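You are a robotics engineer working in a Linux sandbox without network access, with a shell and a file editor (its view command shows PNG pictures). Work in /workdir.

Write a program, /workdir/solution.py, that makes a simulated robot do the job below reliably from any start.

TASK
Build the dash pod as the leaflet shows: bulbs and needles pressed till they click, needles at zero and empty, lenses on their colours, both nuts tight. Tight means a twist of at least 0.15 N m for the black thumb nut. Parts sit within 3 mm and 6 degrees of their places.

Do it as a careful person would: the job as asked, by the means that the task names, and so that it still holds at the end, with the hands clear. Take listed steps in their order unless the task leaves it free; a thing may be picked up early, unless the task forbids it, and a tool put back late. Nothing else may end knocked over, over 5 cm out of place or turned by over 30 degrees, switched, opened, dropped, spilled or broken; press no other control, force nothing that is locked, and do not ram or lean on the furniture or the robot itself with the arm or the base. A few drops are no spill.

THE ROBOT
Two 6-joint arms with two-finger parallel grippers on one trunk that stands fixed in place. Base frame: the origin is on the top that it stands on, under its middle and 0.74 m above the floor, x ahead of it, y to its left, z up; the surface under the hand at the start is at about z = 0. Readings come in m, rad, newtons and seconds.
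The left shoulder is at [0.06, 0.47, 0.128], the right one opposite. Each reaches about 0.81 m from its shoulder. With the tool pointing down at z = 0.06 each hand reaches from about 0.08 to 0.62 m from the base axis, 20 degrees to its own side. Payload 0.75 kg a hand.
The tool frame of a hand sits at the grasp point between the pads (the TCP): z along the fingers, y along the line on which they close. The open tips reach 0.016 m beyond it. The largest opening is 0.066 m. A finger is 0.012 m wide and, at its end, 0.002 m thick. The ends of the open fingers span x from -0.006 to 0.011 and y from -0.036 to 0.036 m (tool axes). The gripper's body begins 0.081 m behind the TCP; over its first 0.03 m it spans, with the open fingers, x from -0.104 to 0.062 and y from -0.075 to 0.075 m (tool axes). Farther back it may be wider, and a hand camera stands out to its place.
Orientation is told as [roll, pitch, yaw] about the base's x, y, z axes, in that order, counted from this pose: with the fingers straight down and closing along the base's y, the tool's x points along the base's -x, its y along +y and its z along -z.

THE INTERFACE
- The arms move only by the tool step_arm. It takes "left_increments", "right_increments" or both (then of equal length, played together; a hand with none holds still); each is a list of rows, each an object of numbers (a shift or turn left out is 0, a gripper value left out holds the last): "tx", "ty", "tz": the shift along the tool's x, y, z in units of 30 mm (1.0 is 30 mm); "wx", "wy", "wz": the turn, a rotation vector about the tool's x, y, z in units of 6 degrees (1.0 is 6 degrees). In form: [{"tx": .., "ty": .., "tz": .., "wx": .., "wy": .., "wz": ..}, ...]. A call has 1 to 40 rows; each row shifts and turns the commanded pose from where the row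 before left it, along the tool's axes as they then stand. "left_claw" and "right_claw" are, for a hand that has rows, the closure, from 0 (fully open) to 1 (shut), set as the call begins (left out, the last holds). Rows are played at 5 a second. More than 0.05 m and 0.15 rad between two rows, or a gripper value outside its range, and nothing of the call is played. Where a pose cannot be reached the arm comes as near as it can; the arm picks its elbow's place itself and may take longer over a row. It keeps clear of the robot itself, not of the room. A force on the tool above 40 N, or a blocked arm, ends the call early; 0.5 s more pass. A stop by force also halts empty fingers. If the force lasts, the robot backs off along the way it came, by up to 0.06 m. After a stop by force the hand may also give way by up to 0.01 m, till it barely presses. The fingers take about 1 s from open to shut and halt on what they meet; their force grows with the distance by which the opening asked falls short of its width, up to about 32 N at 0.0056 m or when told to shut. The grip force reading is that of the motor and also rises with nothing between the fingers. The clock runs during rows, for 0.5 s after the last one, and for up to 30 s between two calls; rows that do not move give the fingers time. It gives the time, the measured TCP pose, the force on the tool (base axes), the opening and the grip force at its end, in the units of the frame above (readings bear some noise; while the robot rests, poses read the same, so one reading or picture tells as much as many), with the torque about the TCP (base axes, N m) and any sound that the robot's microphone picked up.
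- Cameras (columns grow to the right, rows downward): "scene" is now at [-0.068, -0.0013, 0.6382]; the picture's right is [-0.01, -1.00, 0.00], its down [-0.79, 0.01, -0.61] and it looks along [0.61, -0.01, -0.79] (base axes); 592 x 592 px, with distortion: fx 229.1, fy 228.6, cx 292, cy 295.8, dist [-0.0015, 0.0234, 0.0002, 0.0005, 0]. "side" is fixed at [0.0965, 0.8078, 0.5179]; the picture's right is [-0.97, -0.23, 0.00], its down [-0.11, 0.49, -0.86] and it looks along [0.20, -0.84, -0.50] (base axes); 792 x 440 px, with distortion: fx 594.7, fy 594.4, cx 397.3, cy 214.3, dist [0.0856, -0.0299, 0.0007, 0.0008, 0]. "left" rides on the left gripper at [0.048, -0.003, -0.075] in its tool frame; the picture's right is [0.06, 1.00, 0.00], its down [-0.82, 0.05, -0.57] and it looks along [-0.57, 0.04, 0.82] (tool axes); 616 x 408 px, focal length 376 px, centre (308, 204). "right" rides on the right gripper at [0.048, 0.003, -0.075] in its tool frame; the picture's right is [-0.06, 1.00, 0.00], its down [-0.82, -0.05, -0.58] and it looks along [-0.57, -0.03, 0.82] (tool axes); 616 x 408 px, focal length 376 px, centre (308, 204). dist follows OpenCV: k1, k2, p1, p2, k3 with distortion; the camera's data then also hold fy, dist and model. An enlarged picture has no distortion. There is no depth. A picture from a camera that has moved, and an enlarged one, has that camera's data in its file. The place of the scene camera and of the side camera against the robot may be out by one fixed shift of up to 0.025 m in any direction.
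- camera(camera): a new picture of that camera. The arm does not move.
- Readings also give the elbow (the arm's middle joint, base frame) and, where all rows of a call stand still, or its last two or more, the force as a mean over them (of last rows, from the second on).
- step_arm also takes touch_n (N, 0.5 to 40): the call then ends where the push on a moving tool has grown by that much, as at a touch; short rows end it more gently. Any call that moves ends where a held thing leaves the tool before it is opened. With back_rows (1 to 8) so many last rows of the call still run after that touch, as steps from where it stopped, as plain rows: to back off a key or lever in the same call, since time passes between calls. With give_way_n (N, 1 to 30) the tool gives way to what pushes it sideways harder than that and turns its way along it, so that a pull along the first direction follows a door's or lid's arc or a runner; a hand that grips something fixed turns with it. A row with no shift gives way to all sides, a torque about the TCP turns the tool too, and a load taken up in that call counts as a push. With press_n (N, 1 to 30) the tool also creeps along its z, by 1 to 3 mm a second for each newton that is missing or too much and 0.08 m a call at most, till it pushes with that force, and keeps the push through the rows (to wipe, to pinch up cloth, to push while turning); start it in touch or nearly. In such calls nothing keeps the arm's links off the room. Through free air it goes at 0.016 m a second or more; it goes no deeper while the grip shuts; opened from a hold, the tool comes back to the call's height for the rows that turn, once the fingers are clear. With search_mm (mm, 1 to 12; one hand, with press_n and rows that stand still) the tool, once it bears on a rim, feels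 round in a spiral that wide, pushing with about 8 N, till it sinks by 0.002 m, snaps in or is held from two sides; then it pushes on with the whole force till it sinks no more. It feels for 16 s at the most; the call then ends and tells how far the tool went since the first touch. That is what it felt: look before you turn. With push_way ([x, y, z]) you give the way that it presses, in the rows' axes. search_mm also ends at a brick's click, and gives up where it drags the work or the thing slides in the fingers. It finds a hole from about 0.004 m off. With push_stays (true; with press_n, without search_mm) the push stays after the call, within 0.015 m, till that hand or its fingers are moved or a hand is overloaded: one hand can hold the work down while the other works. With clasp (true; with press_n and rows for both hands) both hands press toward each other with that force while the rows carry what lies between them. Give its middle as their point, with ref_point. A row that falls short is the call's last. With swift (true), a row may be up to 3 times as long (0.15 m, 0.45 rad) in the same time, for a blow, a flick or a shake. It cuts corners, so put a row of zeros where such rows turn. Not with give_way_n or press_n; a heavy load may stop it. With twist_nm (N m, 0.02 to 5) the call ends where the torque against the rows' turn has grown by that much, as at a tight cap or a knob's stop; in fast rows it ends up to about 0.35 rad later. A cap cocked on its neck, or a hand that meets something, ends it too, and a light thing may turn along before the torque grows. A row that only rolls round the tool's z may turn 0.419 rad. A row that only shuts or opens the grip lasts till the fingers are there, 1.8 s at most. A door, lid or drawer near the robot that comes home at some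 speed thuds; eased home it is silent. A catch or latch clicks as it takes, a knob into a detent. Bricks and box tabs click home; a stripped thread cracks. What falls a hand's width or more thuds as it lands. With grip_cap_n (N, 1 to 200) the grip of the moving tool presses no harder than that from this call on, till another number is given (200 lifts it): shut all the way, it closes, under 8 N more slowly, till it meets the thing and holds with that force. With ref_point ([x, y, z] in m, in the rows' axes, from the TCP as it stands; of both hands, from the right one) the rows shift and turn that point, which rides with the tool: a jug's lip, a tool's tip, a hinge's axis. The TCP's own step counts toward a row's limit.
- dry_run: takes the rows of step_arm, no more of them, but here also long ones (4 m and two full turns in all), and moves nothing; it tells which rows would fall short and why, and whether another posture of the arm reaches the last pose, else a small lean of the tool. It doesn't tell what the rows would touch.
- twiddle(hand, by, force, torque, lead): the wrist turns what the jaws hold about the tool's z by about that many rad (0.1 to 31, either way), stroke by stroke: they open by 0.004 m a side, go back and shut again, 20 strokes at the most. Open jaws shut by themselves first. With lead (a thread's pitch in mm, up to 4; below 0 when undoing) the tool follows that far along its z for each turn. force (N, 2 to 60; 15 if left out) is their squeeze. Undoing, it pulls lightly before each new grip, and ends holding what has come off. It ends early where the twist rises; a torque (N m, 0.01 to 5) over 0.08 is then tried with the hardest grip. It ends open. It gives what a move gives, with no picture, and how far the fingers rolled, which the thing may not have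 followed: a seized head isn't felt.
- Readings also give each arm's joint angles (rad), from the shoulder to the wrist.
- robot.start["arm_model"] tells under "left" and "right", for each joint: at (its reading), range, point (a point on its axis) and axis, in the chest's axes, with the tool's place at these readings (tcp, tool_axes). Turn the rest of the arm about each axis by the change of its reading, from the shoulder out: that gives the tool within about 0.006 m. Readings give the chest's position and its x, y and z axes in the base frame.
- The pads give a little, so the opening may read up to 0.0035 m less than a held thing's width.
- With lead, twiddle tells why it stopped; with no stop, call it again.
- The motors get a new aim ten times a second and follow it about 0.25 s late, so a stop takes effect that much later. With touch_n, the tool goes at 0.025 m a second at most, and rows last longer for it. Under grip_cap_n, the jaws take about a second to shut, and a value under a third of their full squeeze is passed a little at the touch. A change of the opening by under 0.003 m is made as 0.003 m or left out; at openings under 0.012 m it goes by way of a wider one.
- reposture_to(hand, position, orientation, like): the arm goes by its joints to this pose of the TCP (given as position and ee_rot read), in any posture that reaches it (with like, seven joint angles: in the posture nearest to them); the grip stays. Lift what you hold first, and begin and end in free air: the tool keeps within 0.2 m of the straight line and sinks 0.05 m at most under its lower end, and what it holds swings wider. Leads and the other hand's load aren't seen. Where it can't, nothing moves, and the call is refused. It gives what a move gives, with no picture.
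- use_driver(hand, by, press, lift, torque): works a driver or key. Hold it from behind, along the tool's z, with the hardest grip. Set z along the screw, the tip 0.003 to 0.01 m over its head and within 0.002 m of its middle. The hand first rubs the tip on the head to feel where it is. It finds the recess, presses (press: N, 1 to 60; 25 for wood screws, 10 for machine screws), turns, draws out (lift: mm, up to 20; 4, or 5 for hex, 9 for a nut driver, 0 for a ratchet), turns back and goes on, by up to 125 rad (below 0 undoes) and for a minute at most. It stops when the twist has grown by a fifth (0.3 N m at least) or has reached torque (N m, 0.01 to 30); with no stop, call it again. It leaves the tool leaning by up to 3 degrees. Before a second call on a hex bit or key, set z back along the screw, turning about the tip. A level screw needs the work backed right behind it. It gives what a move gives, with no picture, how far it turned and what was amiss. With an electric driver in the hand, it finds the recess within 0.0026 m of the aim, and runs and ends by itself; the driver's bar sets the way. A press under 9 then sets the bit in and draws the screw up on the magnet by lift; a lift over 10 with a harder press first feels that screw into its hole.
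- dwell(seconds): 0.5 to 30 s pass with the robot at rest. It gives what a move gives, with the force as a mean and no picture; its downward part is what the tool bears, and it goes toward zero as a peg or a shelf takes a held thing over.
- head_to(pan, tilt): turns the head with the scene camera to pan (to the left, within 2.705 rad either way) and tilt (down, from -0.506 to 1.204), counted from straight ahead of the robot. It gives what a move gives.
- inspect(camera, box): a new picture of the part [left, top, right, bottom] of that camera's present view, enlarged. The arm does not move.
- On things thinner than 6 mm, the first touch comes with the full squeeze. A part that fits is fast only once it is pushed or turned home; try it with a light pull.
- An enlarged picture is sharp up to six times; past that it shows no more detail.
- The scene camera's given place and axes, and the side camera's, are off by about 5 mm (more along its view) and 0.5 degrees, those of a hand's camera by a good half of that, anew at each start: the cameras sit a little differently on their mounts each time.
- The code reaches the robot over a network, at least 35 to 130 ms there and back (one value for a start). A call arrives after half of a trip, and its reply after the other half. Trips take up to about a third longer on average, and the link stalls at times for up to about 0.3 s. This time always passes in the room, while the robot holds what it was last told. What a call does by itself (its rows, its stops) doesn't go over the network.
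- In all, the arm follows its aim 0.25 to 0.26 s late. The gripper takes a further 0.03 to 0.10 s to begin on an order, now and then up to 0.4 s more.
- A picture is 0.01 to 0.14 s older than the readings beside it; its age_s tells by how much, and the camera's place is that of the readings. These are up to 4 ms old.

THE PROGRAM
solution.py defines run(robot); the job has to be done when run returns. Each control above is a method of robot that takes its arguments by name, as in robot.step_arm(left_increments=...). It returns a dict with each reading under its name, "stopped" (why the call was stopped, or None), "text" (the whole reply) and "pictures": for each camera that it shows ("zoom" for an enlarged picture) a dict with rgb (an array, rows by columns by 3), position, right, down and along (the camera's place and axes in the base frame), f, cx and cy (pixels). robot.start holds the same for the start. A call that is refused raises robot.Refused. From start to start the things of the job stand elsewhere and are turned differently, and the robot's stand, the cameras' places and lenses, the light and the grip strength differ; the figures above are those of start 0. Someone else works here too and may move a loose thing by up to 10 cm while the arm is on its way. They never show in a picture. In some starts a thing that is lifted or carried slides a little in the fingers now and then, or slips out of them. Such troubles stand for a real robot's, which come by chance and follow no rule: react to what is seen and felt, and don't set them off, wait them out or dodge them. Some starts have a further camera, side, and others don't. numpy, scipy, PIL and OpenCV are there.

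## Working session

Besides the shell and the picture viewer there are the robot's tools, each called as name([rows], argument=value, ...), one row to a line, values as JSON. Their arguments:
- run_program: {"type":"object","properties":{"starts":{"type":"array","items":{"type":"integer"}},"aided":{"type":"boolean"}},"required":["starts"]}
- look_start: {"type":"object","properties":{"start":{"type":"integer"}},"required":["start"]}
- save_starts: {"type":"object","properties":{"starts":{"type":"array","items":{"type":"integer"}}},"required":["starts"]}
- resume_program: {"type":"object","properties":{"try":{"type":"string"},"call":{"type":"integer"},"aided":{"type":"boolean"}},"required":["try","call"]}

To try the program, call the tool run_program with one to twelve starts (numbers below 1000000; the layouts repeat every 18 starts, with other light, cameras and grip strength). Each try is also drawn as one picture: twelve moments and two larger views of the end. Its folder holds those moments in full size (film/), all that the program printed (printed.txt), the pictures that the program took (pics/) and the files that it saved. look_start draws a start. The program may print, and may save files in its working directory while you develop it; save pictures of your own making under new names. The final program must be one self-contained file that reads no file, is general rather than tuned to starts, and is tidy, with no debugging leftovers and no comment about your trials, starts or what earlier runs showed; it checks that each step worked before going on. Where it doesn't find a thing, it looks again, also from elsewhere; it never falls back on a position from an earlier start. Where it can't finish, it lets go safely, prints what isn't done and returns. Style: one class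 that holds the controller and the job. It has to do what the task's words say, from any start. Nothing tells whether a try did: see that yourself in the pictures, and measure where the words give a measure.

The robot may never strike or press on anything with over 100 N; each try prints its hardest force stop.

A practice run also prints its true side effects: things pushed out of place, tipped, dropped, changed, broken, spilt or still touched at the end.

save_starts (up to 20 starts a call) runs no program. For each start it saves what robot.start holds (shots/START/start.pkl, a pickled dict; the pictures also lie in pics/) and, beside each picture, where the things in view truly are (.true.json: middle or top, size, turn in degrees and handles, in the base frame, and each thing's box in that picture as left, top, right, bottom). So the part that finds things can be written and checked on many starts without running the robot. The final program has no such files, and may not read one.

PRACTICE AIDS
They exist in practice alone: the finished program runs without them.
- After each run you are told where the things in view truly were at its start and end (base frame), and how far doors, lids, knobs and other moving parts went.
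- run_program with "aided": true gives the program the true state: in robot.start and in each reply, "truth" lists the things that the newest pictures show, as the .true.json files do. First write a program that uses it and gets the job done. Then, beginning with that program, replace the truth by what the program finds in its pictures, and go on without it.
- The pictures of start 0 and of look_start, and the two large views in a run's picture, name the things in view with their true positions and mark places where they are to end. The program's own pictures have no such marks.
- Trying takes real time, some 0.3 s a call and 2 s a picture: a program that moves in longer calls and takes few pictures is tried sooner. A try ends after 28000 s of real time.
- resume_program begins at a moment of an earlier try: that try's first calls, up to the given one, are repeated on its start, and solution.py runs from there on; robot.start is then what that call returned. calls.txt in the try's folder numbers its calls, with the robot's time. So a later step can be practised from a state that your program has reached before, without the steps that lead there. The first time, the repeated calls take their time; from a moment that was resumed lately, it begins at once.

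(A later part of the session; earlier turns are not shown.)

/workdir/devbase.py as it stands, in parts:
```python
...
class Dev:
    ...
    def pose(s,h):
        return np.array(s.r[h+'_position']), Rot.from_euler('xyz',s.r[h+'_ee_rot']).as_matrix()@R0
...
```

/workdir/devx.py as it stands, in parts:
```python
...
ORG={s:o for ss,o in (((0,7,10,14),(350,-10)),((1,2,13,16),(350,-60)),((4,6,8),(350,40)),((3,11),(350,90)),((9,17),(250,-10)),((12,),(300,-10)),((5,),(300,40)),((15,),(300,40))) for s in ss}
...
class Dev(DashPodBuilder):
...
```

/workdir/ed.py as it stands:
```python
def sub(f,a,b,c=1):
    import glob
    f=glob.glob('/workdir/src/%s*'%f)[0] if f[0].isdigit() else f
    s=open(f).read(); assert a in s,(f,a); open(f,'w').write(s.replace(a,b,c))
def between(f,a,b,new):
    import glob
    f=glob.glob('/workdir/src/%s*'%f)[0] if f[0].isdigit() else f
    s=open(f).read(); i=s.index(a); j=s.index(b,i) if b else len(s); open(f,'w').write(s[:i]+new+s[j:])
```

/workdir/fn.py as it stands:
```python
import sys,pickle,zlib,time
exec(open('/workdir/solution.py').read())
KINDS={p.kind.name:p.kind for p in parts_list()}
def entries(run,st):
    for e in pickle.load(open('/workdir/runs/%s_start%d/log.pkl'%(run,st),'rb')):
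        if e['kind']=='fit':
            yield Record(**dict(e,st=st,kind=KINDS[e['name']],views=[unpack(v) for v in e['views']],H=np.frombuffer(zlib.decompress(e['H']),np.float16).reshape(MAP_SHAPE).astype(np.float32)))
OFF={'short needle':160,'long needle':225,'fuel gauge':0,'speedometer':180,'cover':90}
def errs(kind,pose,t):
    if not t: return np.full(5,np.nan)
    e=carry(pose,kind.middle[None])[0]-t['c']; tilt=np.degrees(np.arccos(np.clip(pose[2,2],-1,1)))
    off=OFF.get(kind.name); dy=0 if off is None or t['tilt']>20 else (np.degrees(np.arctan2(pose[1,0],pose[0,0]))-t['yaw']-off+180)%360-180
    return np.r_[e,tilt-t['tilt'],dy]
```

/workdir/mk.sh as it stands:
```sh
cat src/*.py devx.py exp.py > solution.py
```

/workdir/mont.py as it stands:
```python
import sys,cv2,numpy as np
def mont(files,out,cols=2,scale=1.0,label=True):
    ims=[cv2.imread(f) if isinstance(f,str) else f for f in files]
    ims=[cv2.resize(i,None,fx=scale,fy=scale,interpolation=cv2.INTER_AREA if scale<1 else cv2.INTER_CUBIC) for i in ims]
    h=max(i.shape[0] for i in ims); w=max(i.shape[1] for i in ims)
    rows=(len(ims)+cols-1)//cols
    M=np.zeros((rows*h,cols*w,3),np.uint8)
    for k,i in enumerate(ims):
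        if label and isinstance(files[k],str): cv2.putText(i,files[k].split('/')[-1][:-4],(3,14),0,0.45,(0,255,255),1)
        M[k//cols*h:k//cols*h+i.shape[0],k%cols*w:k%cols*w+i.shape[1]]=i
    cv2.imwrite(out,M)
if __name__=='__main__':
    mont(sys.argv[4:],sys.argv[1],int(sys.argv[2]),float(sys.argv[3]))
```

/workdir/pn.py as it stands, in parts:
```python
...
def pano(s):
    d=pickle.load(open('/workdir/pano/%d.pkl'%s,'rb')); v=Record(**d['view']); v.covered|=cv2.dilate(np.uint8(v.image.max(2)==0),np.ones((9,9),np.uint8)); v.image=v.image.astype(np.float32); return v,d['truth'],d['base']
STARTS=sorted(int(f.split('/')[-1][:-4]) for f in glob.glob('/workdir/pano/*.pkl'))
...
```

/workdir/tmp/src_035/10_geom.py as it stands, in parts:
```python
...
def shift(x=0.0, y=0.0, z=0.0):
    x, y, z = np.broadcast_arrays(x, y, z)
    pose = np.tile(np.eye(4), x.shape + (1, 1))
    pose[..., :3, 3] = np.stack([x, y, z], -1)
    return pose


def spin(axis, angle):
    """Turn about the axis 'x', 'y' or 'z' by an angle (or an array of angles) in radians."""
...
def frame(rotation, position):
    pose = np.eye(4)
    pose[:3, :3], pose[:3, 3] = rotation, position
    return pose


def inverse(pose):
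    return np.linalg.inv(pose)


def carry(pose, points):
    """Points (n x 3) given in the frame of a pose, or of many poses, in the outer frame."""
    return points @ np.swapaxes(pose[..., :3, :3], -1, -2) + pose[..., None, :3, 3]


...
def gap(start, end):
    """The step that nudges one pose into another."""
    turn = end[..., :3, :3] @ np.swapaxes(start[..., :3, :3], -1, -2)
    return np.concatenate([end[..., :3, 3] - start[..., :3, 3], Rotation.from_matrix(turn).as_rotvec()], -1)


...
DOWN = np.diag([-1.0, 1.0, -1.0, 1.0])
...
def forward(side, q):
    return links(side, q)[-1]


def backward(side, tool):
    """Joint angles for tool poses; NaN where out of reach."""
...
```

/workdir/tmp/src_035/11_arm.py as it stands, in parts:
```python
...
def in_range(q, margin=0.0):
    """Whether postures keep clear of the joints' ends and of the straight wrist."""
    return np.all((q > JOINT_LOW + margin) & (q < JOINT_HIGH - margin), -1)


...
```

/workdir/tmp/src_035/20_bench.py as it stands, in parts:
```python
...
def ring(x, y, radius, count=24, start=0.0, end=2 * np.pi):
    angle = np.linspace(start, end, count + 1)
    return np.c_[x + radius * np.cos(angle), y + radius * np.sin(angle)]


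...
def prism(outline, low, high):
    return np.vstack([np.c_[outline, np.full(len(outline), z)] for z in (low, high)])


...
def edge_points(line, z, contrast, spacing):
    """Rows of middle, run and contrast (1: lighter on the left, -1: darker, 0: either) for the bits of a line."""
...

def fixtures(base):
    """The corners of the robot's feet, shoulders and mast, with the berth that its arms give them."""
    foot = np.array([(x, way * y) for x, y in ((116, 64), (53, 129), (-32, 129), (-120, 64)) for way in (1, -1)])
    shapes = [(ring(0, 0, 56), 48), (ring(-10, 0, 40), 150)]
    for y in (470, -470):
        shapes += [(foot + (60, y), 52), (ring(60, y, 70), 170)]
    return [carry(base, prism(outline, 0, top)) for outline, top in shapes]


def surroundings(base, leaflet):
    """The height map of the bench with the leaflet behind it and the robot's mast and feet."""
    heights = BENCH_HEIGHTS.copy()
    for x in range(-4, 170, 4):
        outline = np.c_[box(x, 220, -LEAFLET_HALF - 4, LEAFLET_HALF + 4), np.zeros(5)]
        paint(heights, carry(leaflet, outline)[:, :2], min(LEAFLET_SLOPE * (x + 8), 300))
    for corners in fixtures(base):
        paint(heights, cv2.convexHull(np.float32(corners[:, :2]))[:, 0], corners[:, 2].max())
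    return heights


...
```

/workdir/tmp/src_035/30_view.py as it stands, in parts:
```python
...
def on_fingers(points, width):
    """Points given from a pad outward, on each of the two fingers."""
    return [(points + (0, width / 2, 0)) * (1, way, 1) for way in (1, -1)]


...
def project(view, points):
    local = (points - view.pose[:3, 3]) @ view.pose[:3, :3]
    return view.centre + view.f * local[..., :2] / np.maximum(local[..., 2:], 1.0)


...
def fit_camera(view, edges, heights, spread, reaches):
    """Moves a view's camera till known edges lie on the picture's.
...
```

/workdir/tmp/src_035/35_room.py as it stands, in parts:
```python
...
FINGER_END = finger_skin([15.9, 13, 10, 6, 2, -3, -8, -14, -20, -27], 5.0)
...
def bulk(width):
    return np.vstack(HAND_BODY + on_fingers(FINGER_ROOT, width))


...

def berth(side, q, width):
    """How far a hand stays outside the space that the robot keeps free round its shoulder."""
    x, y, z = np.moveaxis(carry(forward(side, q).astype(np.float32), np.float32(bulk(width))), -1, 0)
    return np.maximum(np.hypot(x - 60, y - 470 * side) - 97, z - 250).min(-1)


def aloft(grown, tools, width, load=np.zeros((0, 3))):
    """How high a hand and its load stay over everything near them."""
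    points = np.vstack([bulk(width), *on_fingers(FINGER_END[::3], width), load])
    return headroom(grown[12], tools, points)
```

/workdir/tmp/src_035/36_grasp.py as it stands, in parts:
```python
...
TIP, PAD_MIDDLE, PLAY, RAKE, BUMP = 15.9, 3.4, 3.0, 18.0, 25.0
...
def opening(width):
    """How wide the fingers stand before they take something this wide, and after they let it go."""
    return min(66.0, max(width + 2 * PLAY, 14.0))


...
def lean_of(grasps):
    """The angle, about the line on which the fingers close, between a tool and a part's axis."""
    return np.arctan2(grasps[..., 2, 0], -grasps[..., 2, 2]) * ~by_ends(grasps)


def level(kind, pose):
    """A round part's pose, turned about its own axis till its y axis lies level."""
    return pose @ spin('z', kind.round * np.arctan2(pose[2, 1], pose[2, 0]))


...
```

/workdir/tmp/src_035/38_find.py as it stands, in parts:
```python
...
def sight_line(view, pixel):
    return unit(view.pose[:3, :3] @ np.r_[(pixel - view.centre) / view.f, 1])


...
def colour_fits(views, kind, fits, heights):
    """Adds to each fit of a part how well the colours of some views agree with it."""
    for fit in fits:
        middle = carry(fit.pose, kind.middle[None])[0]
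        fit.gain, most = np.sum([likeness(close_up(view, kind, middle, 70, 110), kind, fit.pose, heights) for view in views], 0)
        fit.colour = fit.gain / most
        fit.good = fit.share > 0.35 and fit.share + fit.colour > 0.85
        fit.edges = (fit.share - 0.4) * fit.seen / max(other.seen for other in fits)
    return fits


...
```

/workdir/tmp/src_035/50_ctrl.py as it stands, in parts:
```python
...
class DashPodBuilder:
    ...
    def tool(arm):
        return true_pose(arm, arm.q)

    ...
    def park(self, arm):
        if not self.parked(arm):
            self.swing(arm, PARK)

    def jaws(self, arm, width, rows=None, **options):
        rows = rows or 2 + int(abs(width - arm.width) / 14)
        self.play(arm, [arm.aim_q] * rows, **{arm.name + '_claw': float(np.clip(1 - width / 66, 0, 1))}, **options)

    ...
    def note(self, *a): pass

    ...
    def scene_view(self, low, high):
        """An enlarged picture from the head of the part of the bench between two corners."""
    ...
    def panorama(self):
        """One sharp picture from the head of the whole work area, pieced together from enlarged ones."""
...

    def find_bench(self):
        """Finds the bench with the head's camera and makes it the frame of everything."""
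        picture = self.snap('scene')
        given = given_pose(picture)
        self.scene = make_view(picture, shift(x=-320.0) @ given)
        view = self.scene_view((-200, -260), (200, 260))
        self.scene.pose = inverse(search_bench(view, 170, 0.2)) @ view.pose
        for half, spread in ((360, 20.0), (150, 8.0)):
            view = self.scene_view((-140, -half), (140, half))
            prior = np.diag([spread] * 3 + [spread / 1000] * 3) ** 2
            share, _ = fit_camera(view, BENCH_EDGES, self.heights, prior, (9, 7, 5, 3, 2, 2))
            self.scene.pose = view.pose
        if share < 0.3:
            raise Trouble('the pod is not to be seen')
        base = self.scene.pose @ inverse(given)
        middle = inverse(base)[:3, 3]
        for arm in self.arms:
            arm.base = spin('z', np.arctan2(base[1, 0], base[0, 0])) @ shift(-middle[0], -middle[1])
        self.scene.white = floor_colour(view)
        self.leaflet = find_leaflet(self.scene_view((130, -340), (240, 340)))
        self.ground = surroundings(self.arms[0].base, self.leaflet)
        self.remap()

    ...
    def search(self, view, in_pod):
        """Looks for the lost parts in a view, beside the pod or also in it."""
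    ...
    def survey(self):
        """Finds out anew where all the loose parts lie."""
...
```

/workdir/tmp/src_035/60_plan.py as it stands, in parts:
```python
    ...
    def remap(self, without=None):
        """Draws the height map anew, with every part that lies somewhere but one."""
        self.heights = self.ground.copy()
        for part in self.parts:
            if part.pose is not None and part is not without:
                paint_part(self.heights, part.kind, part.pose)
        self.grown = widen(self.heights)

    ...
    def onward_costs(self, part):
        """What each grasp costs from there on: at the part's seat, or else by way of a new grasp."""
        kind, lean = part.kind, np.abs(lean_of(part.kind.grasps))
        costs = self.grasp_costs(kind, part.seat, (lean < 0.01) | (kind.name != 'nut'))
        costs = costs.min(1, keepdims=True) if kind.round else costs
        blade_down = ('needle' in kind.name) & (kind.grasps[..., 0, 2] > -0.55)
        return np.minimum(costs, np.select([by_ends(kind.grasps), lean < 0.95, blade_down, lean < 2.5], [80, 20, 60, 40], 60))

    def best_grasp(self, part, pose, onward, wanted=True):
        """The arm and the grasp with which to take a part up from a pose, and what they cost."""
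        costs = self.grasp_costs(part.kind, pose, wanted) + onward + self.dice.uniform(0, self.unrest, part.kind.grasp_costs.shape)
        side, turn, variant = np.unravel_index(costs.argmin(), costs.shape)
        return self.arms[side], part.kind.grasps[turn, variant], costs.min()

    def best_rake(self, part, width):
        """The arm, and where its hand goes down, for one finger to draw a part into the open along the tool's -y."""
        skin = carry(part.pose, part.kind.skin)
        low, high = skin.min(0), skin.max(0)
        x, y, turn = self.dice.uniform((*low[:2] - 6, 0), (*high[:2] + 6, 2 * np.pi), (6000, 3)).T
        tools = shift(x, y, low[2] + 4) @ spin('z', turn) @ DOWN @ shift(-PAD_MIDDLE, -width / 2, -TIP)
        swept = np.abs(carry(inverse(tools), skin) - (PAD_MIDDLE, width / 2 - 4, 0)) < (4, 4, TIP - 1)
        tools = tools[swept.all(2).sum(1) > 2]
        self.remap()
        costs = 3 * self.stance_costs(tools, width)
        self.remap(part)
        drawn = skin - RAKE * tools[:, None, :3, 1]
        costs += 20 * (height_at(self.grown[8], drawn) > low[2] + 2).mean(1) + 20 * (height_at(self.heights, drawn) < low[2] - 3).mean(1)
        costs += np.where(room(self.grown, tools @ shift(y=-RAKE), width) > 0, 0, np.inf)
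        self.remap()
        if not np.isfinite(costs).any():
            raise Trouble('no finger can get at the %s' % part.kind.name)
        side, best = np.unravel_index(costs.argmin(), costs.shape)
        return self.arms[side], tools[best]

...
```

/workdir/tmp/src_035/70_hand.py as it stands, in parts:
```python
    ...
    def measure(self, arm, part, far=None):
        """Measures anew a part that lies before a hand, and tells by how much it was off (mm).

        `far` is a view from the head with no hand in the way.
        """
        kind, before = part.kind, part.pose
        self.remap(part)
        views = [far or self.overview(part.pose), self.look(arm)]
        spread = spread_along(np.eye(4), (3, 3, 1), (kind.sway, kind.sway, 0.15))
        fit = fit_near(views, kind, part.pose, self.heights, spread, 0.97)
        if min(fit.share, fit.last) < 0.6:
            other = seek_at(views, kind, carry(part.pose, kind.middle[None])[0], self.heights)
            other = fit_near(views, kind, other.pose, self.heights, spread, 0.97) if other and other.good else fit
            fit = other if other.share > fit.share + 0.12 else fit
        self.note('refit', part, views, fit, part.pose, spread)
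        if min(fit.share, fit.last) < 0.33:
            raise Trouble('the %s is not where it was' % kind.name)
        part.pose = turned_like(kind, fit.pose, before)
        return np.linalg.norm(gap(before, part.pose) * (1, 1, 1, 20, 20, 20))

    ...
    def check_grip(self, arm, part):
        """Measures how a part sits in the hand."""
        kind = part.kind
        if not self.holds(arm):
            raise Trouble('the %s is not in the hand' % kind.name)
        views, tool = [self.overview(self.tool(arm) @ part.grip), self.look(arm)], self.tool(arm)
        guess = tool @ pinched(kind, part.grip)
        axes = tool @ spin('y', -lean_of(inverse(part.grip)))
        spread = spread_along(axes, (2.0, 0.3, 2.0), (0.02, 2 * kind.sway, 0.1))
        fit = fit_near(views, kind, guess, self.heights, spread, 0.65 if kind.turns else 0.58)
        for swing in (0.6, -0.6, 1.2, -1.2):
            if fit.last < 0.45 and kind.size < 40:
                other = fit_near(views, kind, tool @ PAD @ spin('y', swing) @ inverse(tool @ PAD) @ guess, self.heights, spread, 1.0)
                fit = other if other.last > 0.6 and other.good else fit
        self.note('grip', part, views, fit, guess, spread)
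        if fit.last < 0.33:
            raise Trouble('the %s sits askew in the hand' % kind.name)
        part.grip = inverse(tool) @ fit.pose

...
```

View /workdir/tmp/a.png

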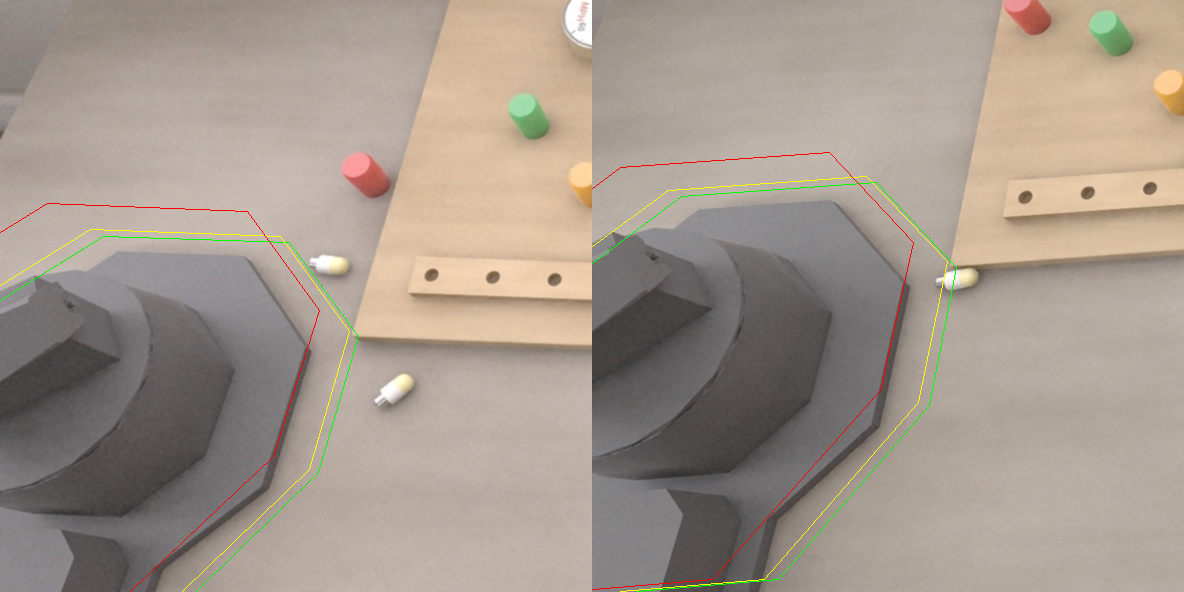

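```bash
cd /workdir && cat > t.py <<'EOF'
from fn import *
for st,n,px in ((89,31,[(117,252),(246,257),(310,350),(266,487),(160,568)]),(81,35,[(700-592,210),(834-592,201),(909-592,286),(877-592,424),(775-592,518)])):
  for e in entries('035',st):
    if e.n==n:
        v=e.views[0]
        for p in px:
            l=sight_line(v,np.array(p,float)); print((v.pose[:3,3]+l*(8-v.pose[2,3])/l[2]+(250,-10,0)-(60,470,0)).round(),end=' ')
        print()
EOF
python t.py; cat > exp.py <<'EOF'
def run(robot):
    d=Dev(robot); arm=d.arms[0]; d.jaws(arm,18)
    def row(a,b):
        s=gap(np.eye(4),inverse(a)@b); return dict(zip(('tx','ty','tz','wx','wy','wz'),np.r_[s[:3]/30,s[3:]/np.radians(6)].tolist()))
    first=True
    for x,y,ux,uy in ((100,300,0,1),(60,300,0,1),(190,350,-.7,.7),(220,450,-1,0)):
      for lean in (0,25):
        out=[]
        for yaw in range(0,360,45):
            A=spin('z',np.arctan2(uy,ux))@spin('y',np.radians(-lean))@spin('z',np.radians(yaw))@DOWN@shift(-PAD_MIDDLE,0.,-TIP)
            P=[shift(x+ux*s,y+uy*s,3.)@A for s in np.arange(0,76,2.)]
            q=backward(1,np.array(P))
            if not in_range(q[0]): out.append('--'); continue
            P=[arm.aim,shift(z=100.)@P[0]]+P
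            try: r=robot.dry_run(left_increments=[row(a,b) for a,b in zip(P,P[1:])])
            except robot.Refused as e: out.append(str(e)[:40]); continue
            if first: d.p(r['text']); first=False
            import re
            t=r['text']; m=re.search(r'rows? (\d+)',t); k=int(m.group(1)) if m else 99
            b=berth(1,q,18.); lim=np.argmax(b<7) if (b<7).any() else 99; jl=np.argmax(~in_range(q)) if (~in_range(q)).any() else 99
            out.append('%d(b%d j%d)'%((k-2)*2,lim*2,jl*2))
            print(x,y,lean,yaw,t[:300])
        d.p(x,y,lean,*out)
EOF
sh mk.sh
```

```text
[102.  43.   8.] [102. -44.   8.] [  41. -105.    8.] [ -42. -104.    8.] [-89. -58.   8.] 
[102.  42.   8.] [102. -44.   8.] [  40. -106.    8.] [ -42. -105.    8.] [-89. -59.   8.] 
```

run_program(starts=[81], aided=true)

```text
start 81: the program ran to its end; ended at 7 s after 58 calls; force stops 0; side effects: none; picture: runs/036_start81/film.png
truly, at the start (base frame, m): green lamp lens middle [0.265, 0.251, 0.027], turned 66.0 degrees; blue lamp lens middle [0.215, 0.15, 0.027], turned -90.0 degrees; red lamp lens middle [0.287, 0.312, 0.027], turned -104.0 degrees; orange lamp lens middle [0.215, 0.202, 0.027], turned -90.0 degrees; speedometer middle [0.291, 0.162, 0.027], turned -134.0 degrees; fuel gauge middle [0.361, 0.341, 0.027], turned 135.0 degrees; dash pod cover middle [0.311, -0.248, 0.034], turned -90.0 degrees; dash bulb middle [0.103, 0.336, 0.006], turned 8.0 degrees; dash bulb middle [0.12, 0.236, 0.018], turned 54.0 degrees; dash bulb middle [0.175, 0.185, 0.018], turned 55.0 degrees; dash bulb middle [0.099, 0.173, 0.006], turned 155.0 degrees; dash bulb middle [0.15, 0.135, 0.025], turned -90.0 degrees; long needle middle [0.149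, -0.174, 0.017], turned -90.0 degrees; short needle middle [0.189, -0.199, 0.017], turned 96.0 degrees; black thumb nut middle [0.139, -0.346, 0.019], turned 180.0 degrees; black thumb nut middle [0.207, -0.269, 0.019], turned 9.0 degrees
truly, at the end (base frame, m): green lamp lens middle [0.265, 0.251, 0.027], turned 66.0 degrees; blue lamp lens middle [0.215, 0.15, 0.027], turned -90.0 degrees; red lamp lens middle [0.287, 0.312, 0.027], turned -104.0 degrees; orange lamp lens middle [0.215, 0.202, 0.027], turned -90.0 degrees; speedometer middle [0.291, 0.162, 0.027], turned -134.0 degrees; fuel gauge middle [0.361, 0.341, 0.027], turned 135.0 degrees; dash pod cover middle [0.311, -0.248, 0.034], turned -90.0 degrees; dash bulb middle [0.103, 0.336, 0.006], turned 8.0 degrees; dash bulb middle [0.12, 0.236, 0.018], turned 54.0 degrees; dash bulb middle [0.175, 0.185, 0.018], turned 55.0 degrees; dash bulb middle [0.099, 0.173, 0.006], turned 155.0 degrees; dash bulb middle [0.15, 0.135, 0.025], turned -90.0 degrees; long needle middle [0.149, -0.174, 0.017], turned -90.0 degrees; short needle middle [0.189, -0.199, 0.017], turned 96.0 degrees; black thumb nut middle [0.139, -0.346, 0.019], turned 180.0 degrees; black thumb nut middle [0.207, -0.269, 0.019], turned 9.0 degrees
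last pose from here)
220 450 0 225 left hand would fall short: row 10, 11, 12, 13, 14, 15, 16, 17, 18, 19, 20, 21, 22, 23, 24, 25, 26, 27, 28, 29, 30, 31, 32, 33, 34, 35, 36, 37, 38, 39 (row 10: the arm would meet the robot's body; short by 0.004 m and 0.0 rad; no clear posture reaches the last pose from here)
220 450 0 270 left hand would fall short: row 12, 13, 14, 15, 16, 17, 18, 19, 20, 21, 22, 23, 24, 25, 26, 27, 28, 29, 30, 31, 32, 33, 34, 35, 36, 37, 38, 39 (row 12: the arm would meet the robot's body; short by 0.004 m and 0.0 rad; no clear posture reaches the last pose from here)
220 450 0 315 left hand would fall short: row 7, 8, 9, 10, 11, 12, 13, 14, 15, 16, 17, 18, 19, 20, 21, 22, 23, 24, 25, 26, 27, 28, 29, 30, 31, 32, 33, 34, 35, 36, 37, 38, 39 (row 7: the arm would meet the robot's body; short by 0.004 m and 0.0 rad; no clear posture reaches the last pose from here)
220 450 25 45 left hand would fall short: row 23, 24, 25, 26, 27, 28, 29, 30, 31, 32, 33, 34, 35, 36, 37, 38, 39 (row 23: the arm would meet the robot's body; short by 0.004 m and 0.0 rad; no clear posture reaches the last pose from here)
220 450 25 90 left hand would fall short: row 26, 27, 28, 29, 30, 31, 32, 33, 34, 35, 36, 37, 38, 39 (row 26: the arm would meet the robot's body; short by 0.003 m and 0.0 rad; no clear posture reaches the last pose from here)
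220 450 25 135 left hand would fall short: row 24, 25, 26, 27, 28, 29, 30, 31, 32, 33, 34, 35, 36, 37, 38, 39 (row 24: the arm would meet the robot's body; short by 0.003 m and 0.0 rad; no clear posture reaches the last pose from here)
220 450 25 180 left hand would fall short: row 32, 33, 34, 35, 36, 37, 38, 39 (row 32: the arm would meet the robot's body; short by 0.003 m and 0.0 rad; no clear posture reaches the last pose from here)
220 450 25 225 left hand would fall short: row 25, 26, 27, 28, 29, 30, 31, 32, 33, 34, 35, 36, 37, 38, 39 (row 25: the arm would meet the robot's body; short by 0.004 m and 0.0 rad; no clear posture reaches the last pose from here)
220 450 25 270 left hand would fall short: row 26, 27, 28, 29, 30, 31, 32, 33, 34, 35, 36, 37, 38, 39 (row 26: the arm would meet the robot's body; short by 0.003 m and 0.0 rad; no clear posture reaches the last pose from here)
220 450 25 315 left hand would fall short: row 23, 24, 25, 26, 27, 28, 29, 30, 31, 32, 33, 34, 35, 36, 37, 38, 39 (row 23: the arm would meet the robot's body; short by 0.004 m and 0.0 rad; no clear posture reaches the last pose from here)
```

```bash
cd /workdir && cut -c1-700 runs/036_start81/log.txt
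```

```text
3 left hand would fall short: row 12, 13, 14, 15, 16, 17, 18, 19, 20, 21, 22, 23, 24, 25, 26, 27, 28, 29, 30, 31, 32, 33, 34, 35, 36, 37, 38, 39 (row 12: the arm would meet the robot's body; short by 0.004 m and 0.0 rad; no clear posture reaches the last pose from here)
3 100 300 0 20(b0 j198) -2(b0 j198) 36(b0 j198) 38(b0 j198) 46(b12 j198) 38(b16 j198) 40(b0 j198) 32(b0 j198)
3 100 300 25 -- -2(b28 j198) 68(b40 j198) 66(b40 j198) 194(b54 j198) 68(b58 j198) 72(b40 j198) 62(b36 j198)
3 60 300 0 -- -2(b0 j198) 30(b0 j198) 24(b0 j198) 40(b10 j198) 28(b0 j198) 28(b0 j198) 20(b0 j198)
3 60 300 25 -- -2(b40 j198) 58(b40 j198) 54(b46 j198) 70(b52 j198) 60(b46 j198) 58(b40 j198) 52(b40 j198)
3 190 350 0 -- 20(b0 j198) 30(b0 j198) 26(b2 j198) 44(b16 j198) 26(b6 j198) 30(b0 j198) 20(b0 j198)
3 190 350 25 -- 52(b48 j198) 60(b48 j198) 56(b50 j198) 72(b58 j198) 56(b54 j198) 60(b48 j198) 52(b44 j198)
3 220 450 0 -- 10(b0 j198) 20(b0 j198) 14(b0 j198) 32(b0 j198) 16(b0 j198) 20(b0 j198) 10(b0 j198)
3 220 450 25 -- 42(b26 j198) 48(b30 j198) 44(b44 j198) 60(b40 j198) 46(b30 j198) 48(b30 j198) 42(b24 j198)
```

```bash
cd /workdir && cat > t.py <<'EOF'
from pn import *
for s in STARTS:
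    v,tr,b=pano(s); o=ORG[s%18]
    print(s,(carry(b,np.array([[60,470,0.],[60,-470,0.]]))[:,:2]+o-[[60,470],[60,-470]]).round(1).ravel(),end=' | ')
EOF
python t.py
```

```text
18 [  0.6 -13.   -4.1 -13. ] | 19 [28.9 -5.2 27.6 -5.2] | 21 [15.1 13.3 12.9 13.3] | 23 [ 0.3 -9.  -9.8 -9. ] | 28 [ 26.9 -16.7  19.4 -16.7] | 29 [ -8.  -22.8  -3.9 -22.8] | 30 [ -3.4 -22.7   4.1 -22.7] | 31 [-13.5 -16.5 -16.  -16.5] | 35 [-21.2  -9.  -19.2  -9. ] | 
```

```bash
cd /workdir && cat > t.py <<'EOF'
from fn import *
import re
L=[l.split() for l in open('runs/036_start81/log.txt')][1:]
dirs={(100,300):(0,1),(60,300):(0,1),(190,350):(-.7,.7),(220,450):(-1,0)}
for l in L:
    x,y,lean=map(int,l[1:4]); ux,uy=dirs[x,y]; vals=re.findall(r'(--|-?\d+(?=\(b))',' '.join(l[4:])); out=[]
    for yaw,v in zip(range(0,360,45),vals):
        if v=='--' or int(v)<0 or int(v)>100: out.append('   --  '); continue
        s=int(v)-4; A=spin('z',np.arctan2(uy,ux))@spin('y',np.radians(-lean))@spin('z',np.radians(yaw))@DOWN@shift(-PAD_MIDDLE,0.,-TIP)
        P=shift(x+ux*s,y+uy*s,3.)@A
        r=lambda p:np.hypot(*(carry(P,p)[:,:2]-(60,470)).T).min()
        out.append('%3.0f/%3.0f'%(r(bulk(18)),r(np.vstack(on_fingers(FINGER_END,18)))))
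    print(x,y,lean,*out,sep='  ')
EOF
python t.py
```

```text
100  300  0   49/134     --     63/110   62/109   74/114   85/117   60/107   64/111
100  300  25     --       --     79/ 99   82/102     --     96/106   76/ 96   82/103
60  300  0     --       --     69/114   82/119   77/121   78/115   71/116   79/119
60  300  25     --       --     89/106   98/110   88/100   93/104   89/106   95/108
190  350  0     --     84/126   76/121   84/124   79/123   89/125   76/121   84/125
190  350  25     --    103/116   94/112  102/115   93/105  106/116   95/112  100/115
220  450  0     --     75/119   69/114   91/123   74/118   74/117   69/114   71/121
220  450  25     --     91/109   89/107  106/113   87/100   92/108   89/107   90/111
```

```bash
cd /workdir && cat > t.py <<'EOF'
from ed import *
between('20','def fixtures(base):','def surroundings(','''def foot_edges(side):
    """Where a foot of the robot stands out against the table for its head, in the base frame."""
    line = np.array([(102, 44, 8), (102, -44, 8), (41, -105, 4), (-42, -105, 0), (-89, -58, 0)]) + (60, 470, 0)
    return edge_points(line * (1.0, side, 1.0), None, -side, 4)


def fixtures(base):
    """The corners of the robot's feet, shoulders and mast."""
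    shapes = [(ring(0, 0, 48), 48), (ring(-10, 0, 36), 150)]
    for y in (470, -470):
        shapes += [(ring(60, y, 117, 8, np.pi / 8, 17 * np.pi / 8), 11), (ring(60, y, 72), 170)]
    return [carry(base, prism(outline, 0, top)) for outline, top in shapes]


''')
between('35','def berth(','def aloft(','''def berth(side, q, width):
    """How far a hand stays outside the space that the robot keeps free round its shoulder and its foot."""
    tools, gaps = forward(side, q).astype(np.float32), []
    for points, radius, top in ((bulk(width), 88, 250), (np.vstack(on_fingers(FINGER_END[::3], width)), 110, 60)):
        x, y, z = np.moveaxis(carry(tools, np.float32(points)), -1, 0)
        gaps.append(np.maximum(np.hypot(x - 60, y - 470 * side) - radius, z - top).min(-1))
    return np.minimum(*gaps)


''')
sub('50','''        base = self.scene.pose @ inverse(given)
        middle = inverse(base)[:3, 3]
        for arm in self.arms:
            arm.base = spin('z', np.arctan2(base[1, 0], base[0, 0])) @ shift(-middle[0], -middle[1])
        self.scene.white''','''        base = self.scene.pose @ inverse(given)
        self.place_robot(spin('z', np.arctan2(base[1, 0], base[0, 0])) @ shift(*-inverse(base)[:2, 3]))
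        self.scene.white''')
sub('50','''    def find_bench(self):''','''    def place_robot(self, base):
        """Corrects a guess of where the robot stands by where the head sees its feet."""
        moves = []
        for arm in self.arms:
            edges = foot_edges(arm.side)
            corners = carry(base, edges[:, :3])
            view = self.scene_view(corners.min(0) - 35, corners.max(0) + 35)
            guess = view.pose = inverse(base) @ view.pose
            share, _ = fit_camera(view, edges, None, np.diag([25, 25, 0.01, 1e-5, 1e-5, 1e-5]) ** 2, (60, 40, 24, 12, 6, 3))
            self.note('foot', share, gap(view.pose, guess)[:3])
            moves += [gap(view.pose, guess)[:2]] * int(share > 0.5)
        if len(moves) == 2:
            base = base @ shift(*np.mean(moves, 0)) @ spin('z', (moves[1][0] - moves[0][0]) / 940)
        for arm in self.arms:
            arm.base = base

    def find_bench(self):''')
sub('60','''        x, y, turn = self.dice.uniform((*low[:2] - 6, 0), (*high[:2] + 6, 2 * np.pi), (6000, 3)).T
        tools = shift(x, y, low[2] + 4) @ spin('z', turn) @ DOWN @ shift(-PAD_MIDDLE, -width / 2, -TIP)
''','''        x, y, turn, lean = self.dice.uniform((*low[:2] - 6, 0, -0.7), (*high[:2] + 6, 2 * np.pi, 0.7), (12000, 4)).T
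        tools = shift(x, y, low[2] + 4) @ spin('z', turn) @ spin('y', lean) @ DOWN @ shift(-PAD_MIDDLE, -width / 2, -TIP)
''')
sub('38','''        fit.good = fit.share > 0.35 and fit.share + fit.colour > 0.85
''','''        fit.good = fit.share > 0.35 and fit.share + fit.colour > 0.85
        fit.there = min(fit.share, fit.last) > (0.2 if fit.colour > 0.5 else 0.33)
''')
sub('70',"        if min(fit.share, fit.last) < 0.33:\n","        if not fit.there:\n")
sub('70',"        if fit.last < 0.33:\n","        if not (fit.there or fit.last > 0.33):\n")
EOF
python t.py; cat > exp.py <<'EOF'
def run(robot):
    d=Dev(robot); d.keep=True
    for arm in d.arms: d.park(arm)
    d.find_bench(); b=d.arms[0].base
    d.p('base err',(carry(b,np.array([[60,470,0.],[60,-470,0.]]))[:,:2]+ORG[d.st%18]-[[60,470],[60,-470]]).round(1).ravel())
    d.survey(); t0=time.process_time()
    for p in d.parts:
        if p.pose is None: d.p('MISSING',p.kind.name); continue
        d.remap(p); p.pose=level(p.kind,p.pose); arm,g,c=d.best_grasp(p,p.pose,d.onward_costs(p))
        if c>44 or p.pose[2,3]<10: d.p('plan',p.kind.name,carry(p.pose,p.kind.middle[None])[0],arm.name,'lean %.0f cost %.1f'%(np.degrees(lean_of(g)),c))
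        if c>70:
            try: w=min(66.0, opening(p.kind.width) + 10); arm,tool=d.best_rake(p,w); d.p('rake',arm.name, (tool @ shift(PAD_MIDDLE, w / 2, TIP))[:3, 3], -tool[:3, 1],tool[:3,2])
            except Trouble as e: d.p(e)
    v=d.panorama(); im=np.ascontiguousarray(v.image[:,:,::-1].astype(np.uint8))
    for c in fixtures(b): cv2.polylines(im,[cv2.convexHull(np.int32(np.clip(project(v,c),-9000,9000)))],True,(0,255,0),2)
    cv2.imwrite('fx.jpg',cv2.resize(im,None,fx=.5,fy=.5,interpolation=cv2.INTER_AREA))
EOF
sh mk.sh; grep -n "side" src/50_ctrl.py | head -3
```

```text
10:        self.arms = [Record(name=name, side=side, base=shift(-330.0), mount=None, white=None, held=None, aim=None, aim_q=None,
13:                     for name, side in (('left', 1), ('right', -1))]
35:            terms, miss = jacobian(arm.side, q) * scale[:, None], gap(forward(arm.side, q), arm.reading) * scale
```

run_program(starts=[81,89,19], aided=true)

```text
start 81: the program ran to its end; ended at 24 s after 29 calls; force stops 0; side effects: none; picture: runs/037_start81/film.png
truly, at the start (base frame, m): green lamp lens middle [0.265, 0.251, 0.027], turned 66.0 degrees; blue lamp lens middle [0.215, 0.15, 0.027], turned -90.0 degrees; red lamp lens middle [0.287, 0.312, 0.027], turned -104.0 degrees; orange lamp lens middle [0.215, 0.202, 0.027], turned -90.0 degrees; speedometer middle [0.291, 0.162, 0.027], turned -134.0 degrees; fuel gauge middle [0.361, 0.341, 0.027], turned 135.0 degrees; dash pod cover middle [0.311, -0.248, 0.034], turned -90.0 degrees; dash bulb middle [0.103, 0.336, 0.006], turned 8.0 degrees; dash bulb middle [0.12, 0.236, 0.018], turned 54.0 degrees; dash bulb middle [0.175, 0.185, 0.018], turned 55.0 degrees; dash bulb middle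 [0.099, 0.173, 0.006], turned 155.0 degrees; dash bulb middle [0.15, 0.135, 0.025], turned -90.0 degrees; long needle middle [0.149, -0.174, 0.017], turned -90.0 degrees; short needle middle [0.189, -0.199, 0.017], turned 96.0 degrees; black thumb nut middle [0.139, -0.346, 0.019], turned 180.0 degrees; black thumb nut middle [0.207, -0.269, 0.019], turned 9.0 degrees
truly, at the end (base frame, m): green lamp lens middle [0.265, 0.251, 0.027], turned 66.0 degrees; blue lamp lens middle [0.215, 0.15, 0.027], turned -90.0 degrees; red lamp lens middle [0.287, 0.312, 0.027], turned -104.0 degrees; orange lamp lens middle [0.215, 0.202, 0.027], turned -90.0 degrees; speedometer middle [0.291, 0.162, 0.027], turned -134.0 degrees; fuel gauge middle [0.361, 0.341, 0.027], turned 135.0 degrees; dash pod cover middle [0.311, -0.248, 0.034], turned -90.0 degrees; dash bulb middle [0.103, 0.336, 0.006], turned 8.0 degrees; dash bulb middle [0.12, 0.236, 0.018], turned 54.0 degrees; dash bulb middle [0.175, 0.185, 0.018], turned 55.0 degrees; dash bulb middle [0.099, 0.173, 0.006], turned 155.0 degrees; dash bulb middle [0.15, 0.135, 0.025], turned -90.0 degrees; long needle middle [0.149, -0.174, 0.017], turned -90.0 degrees; short needle middle [0.189, -0.199, 0.017], turned 96.0 degrees; black thumb nut middle [0.139, -0.346, 0.019], turned 180.0 degrees; black thumb nut middle [0.207, -0.269, 0.019], turned 9.0 degrees

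start 89: the program ran to its end; ended at 22 s after 29 calls; force stops 0; side effects: none; picture: runs/037_start89/film.png
truly, at the start (base frame, m): green lamp lens middle [0.266, 0.253, 0.027], turned -165.0 degrees; blue lamp lens middle [0.191, 0.138, 0.027], turned 32.0 degrees; red lamp lens middle [0.222, 0.36, 0.015], turned -60.0 degrees; orange lamp lens middle [0.215, 0.202, 0.027], turned -90.0 degrees; speedometer middle [0.351, 0.212, 0.027], turned 176.0 degrees; fuel gauge middle [0.409, 0.335, 0.021], turned 73.0 degrees; dash pod cover middle [0.311, -0.248, 0.034], turned -90.0 degrees; dash bulb middle [0.16, 0.372, 0.006], turned 175.0 degrees; dash bulb middle [0.078, 0.306, 0.006], turned -133.0 degrees; dash bulb middle [0.092, 0.157, 0.006], turned -167.0 degrees; dash bulb middle [0.15, 0.175, 0.025], turned -90.0 degrees; dash bulb middle [0.113, 0.114, 0.018], turned 61.0 degrees; long needle middle [0.137, -0.166, 0.017], turned 85.0 degrees; short needle middle [0.174, -0.23, 0.017], turned 81.0 degrees; black thumb nut middle [0.124, -0.274, 0.019], turned -154.0 degrees; black thumb nut middle [0.229, -0.303, 0.019], turned -92.0 degrees
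truly, at the end (base frame, m): green lamp lens middle [0.266, 0.253, 0.027], turned -165.0 degrees; blue lamp lens middle [0.191, 0.138, 0.027], turned 32.0 degrees; red lamp lens middle [0.222, 0.36, 0.015], turned -60.0 degrees; orange lamp lens middle [0.215, 0.202, 0.027], turned -90.0 degrees; speedometer middle [0.351, 0.212, 0.027], turned 176.0 degrees; fuel gauge middle [0.409, 0.335, 0.021], turned 73.0 degrees; dash pod cover middle [0.311, -0.248, 0.034], turned -90.0 degrees; dash bulb middle [0.16, 0.372, 0.006], turned 175.0 degrees; dash bulb middle [0.078, 0.306, 0.006], turned -133.0 degrees; dash bulb middle [0.092, 0.157, 0.006], turned -167.0 degrees; dash bulb middle [0.15, 0.175, 0.025], turned -90.0 degrees; dash bulb middle [0.113, 0.114, 0.018], turned 61.0 degrees; long needle middle [0.137, -0.166, 0.017], turned 85.0 degrees; short needle middle [0.174, -0.23, 0.017], turned 81.0 degrees; black thumb nut middle [0.124, -0.274, 0.019], turned -154.0 degrees; black thumb nut middle [0.229, -0.303, 0.019], turned -92.0 degrees

start 19: the program ran to its end; ended at 23 s after 25 calls; force stops 0; side effects: none; picture: runs/037_start19/film.png
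truly, at the start (base frame, m): green lamp lens middle [0.326, 0.201, 0.027], turned -123.0 degrees; blue lamp lens middle [0.315, 0.1, 0.027], turned -90.0 degrees; red lamp lens middle [0.328, 0.308, 0.015], turned -135.0 degrees; orange lamp lens middle [0.315, 0.152, 0.027], turned -90.0 degrees; speedometer middle [0.44, 0.111, 0.027], turned -140.0 degrees; fuel gauge middle [0.404, 0.311, 0.021], turned -109.0 degrees; dash pod cover middle [0.411, -0.298, 0.034], turned -90.0 degrees; dash bulb middle [0.19, 0.235, 0.006], turned 162.0 degrees; dash bulb middle [0.224, 0.219, 0.018], turned -82.0 degrees; dash bulb middle [0.22, 0.155, 0.018], turned 167.0 degrees; dash bulb middle [0.194, 0.12, 0.006], turned 147.0 degrees; dash bulb middle [0.235, 0.066, 0.018], turned -105.0 degrees; long needle middle [0.217, -0.179, 0.017], turned 140.0 degrees; short needle middle [0.251, -0.283, 0.017], turned -177.0 degrees; black thumb nut middle [0.251, -0.397, 0.019], turned 119.0 degrees; black thumb nut middle [0.326, -0.4, 0.019], turned -128.0 degrees
truly, at the end (base frame, m): green lamp lens middle [0.326, 0.201, 0.027], turned -123.0 degrees; blue lamp lens middle [0.315, 0.1, 0.027], turned -90.0 degrees; red lamp lens middle [0.328, 0.308, 0.015], turned -135.0 degrees; orange lamp lens middle [0.315, 0.152, 0.027], turned -90.0 degrees; speedometer middle [0.44, 0.111, 0.027], turned -140.0 degrees; fuel gauge middle [0.404, 0.311, 0.021], turned -109.0 degrees; dash pod cover middle [0.411, -0.298, 0.034], turned -90.0 degrees; dash bulb middle [0.19, 0.235, 0.006], turned 162.0 degrees; dash bulb middle [0.224, 0.219, 0.018], turned -82.0 degrees; dash bulb middle [0.22, 0.155, 0.018], turned 167.0 degrees; dash bulb middle [0.194, 0.12, 0.006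], turned 147.0 degrees; dash bulb middle [0.235, 0.066, 0.018], turned -105.0 degrees; long needle middle [0.217, -0.179, 0.017], turned 140.0 degrees; short needle middle [0.251, -0.283, 0.017], turned -177.0 degrees; black thumb nut middle [0.251, -0.397, 0.019], turned 119.0 degrees; black thumb nut middle [0.326, -0.4, 0.019], turned -128.0 degrees
```

```bash
cd /workdir && for s in 81 89 19; do grep -v "found" runs/037_start$s/log.txt | cut -c1-150; done; python mont.py tmp/m.png 1 1 runs/037_start81/fx.jpg runs/037_start19/fx.jpg
```

```text
10 foot 0.5389319062232971 [14.02  3.65  0.  ]
10 foot 0.05023996904492378 [-8.85 15.68 -0.  ]
10 base err [ -9.9   3.1 -13.1   3.1]
10 plan bulb [-146.77  345.91    6.09] left lean 0 cost inf
10 rake left [-140.72  363.28    4.25] [-0.79 -0.62 -0.  ] [-0.21  0.27 -0.94]
10 plan bulb [-150.83  182.49    6.1 ] left lean 0 cost 85.4
10 rake left [-150.79  164.6     4.24] [-0.86  0.51 -0.  ] [ 0.09  0.15 -0.98]
10 foot 0.5208578109741211 [-16.52   5.2    0.  ]
10 foot 0.10686419159173965 [-16.47  -8.14   0.  ]
10 base err [20.2  1.1 19.5  1.1]
10 plan bulb [-90.42 381.26   6.09] left lean -52 cost 6.0
10 plan bulb [-158.18  166.89    6.1 ] left lean 38 cost 8.1
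10 plan bulb [-172.04  316.      6.11] left lean 52 cost 6.8
10 plan red lens [-27.96 369.95  15.21] left lean 0 cost 2.6
10 plan fuel gauge [157.55 343.69  22.8 ] left lean -20 cost 3.4
10 foot 0.5270251631736755 [-25.4  11.7   0. ]
10 foot 0.1358603984117508 [-25.24  -1.88  -0.  ]
10 base err [28.9 -5.2 27.6 -5.2]
10 plan bulb [-160.23  294.17    6.1 ] left lean -52 cost 6.6
10 plan bulb [-155.82  179.71    6.1 ] left lean 90 cost 42.3
10 plan red lens [-21.95 367.89  15.2 ] left lean 20 cost 2.8
10 plan fuel gauge [ 52.84 369.28  23.53] left lean -30 cost 4.9
```

View /workdir/tmp/m.png

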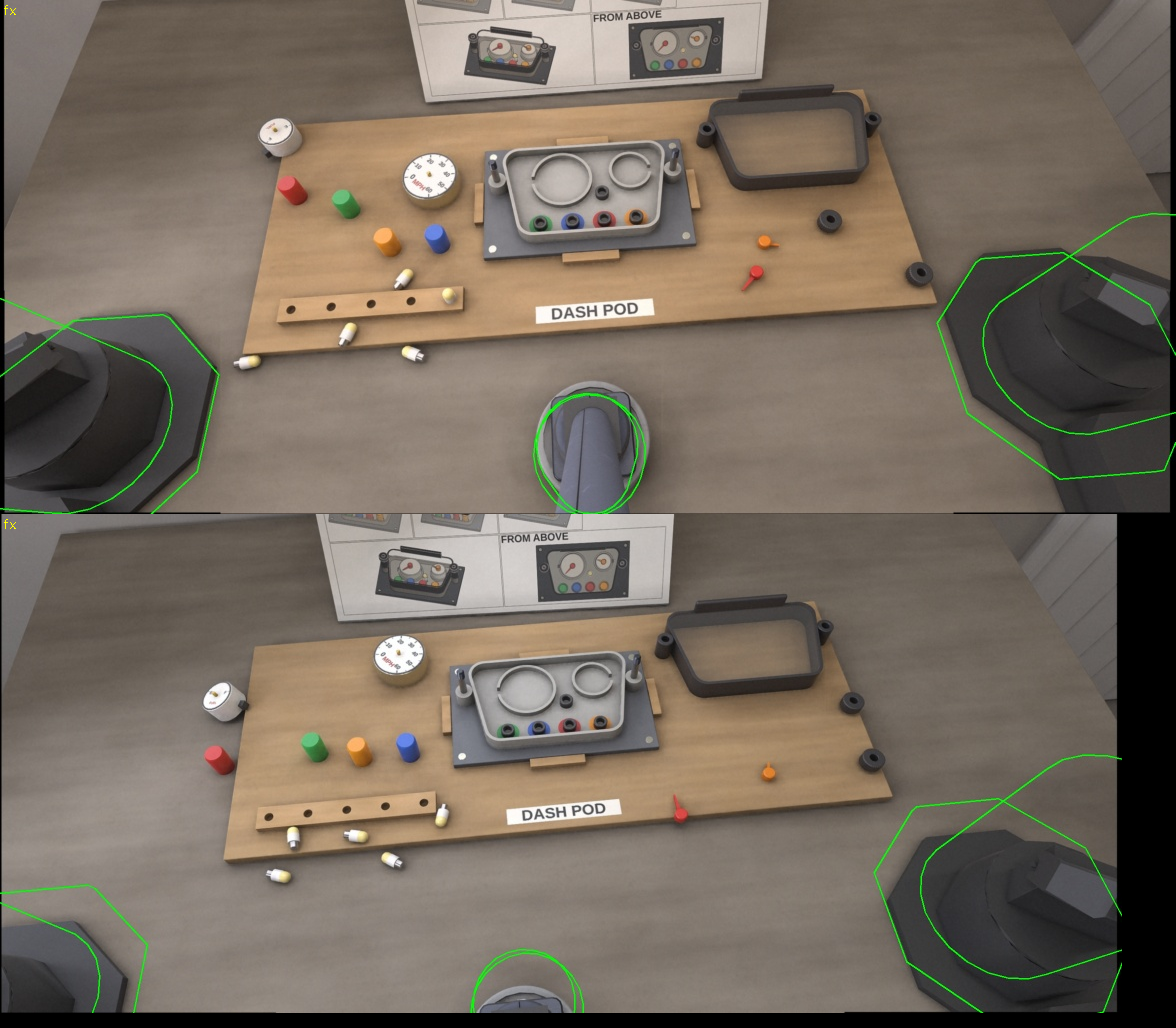

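```bash
cd /workdir && cat > t.py <<'EOF'
from ed import *
sub('20',"None, -side, 4)","None, side, 4)")
sub('20',"[(ring(0, 0, 48), 48), (ring(-10, 0, 36), 150)]","[(ring(0, 0, 56), 48), (ring(-10, 0, 40), 150)]")
EOF
python t.py; sh mk.sh
```

```text
(no output)
```

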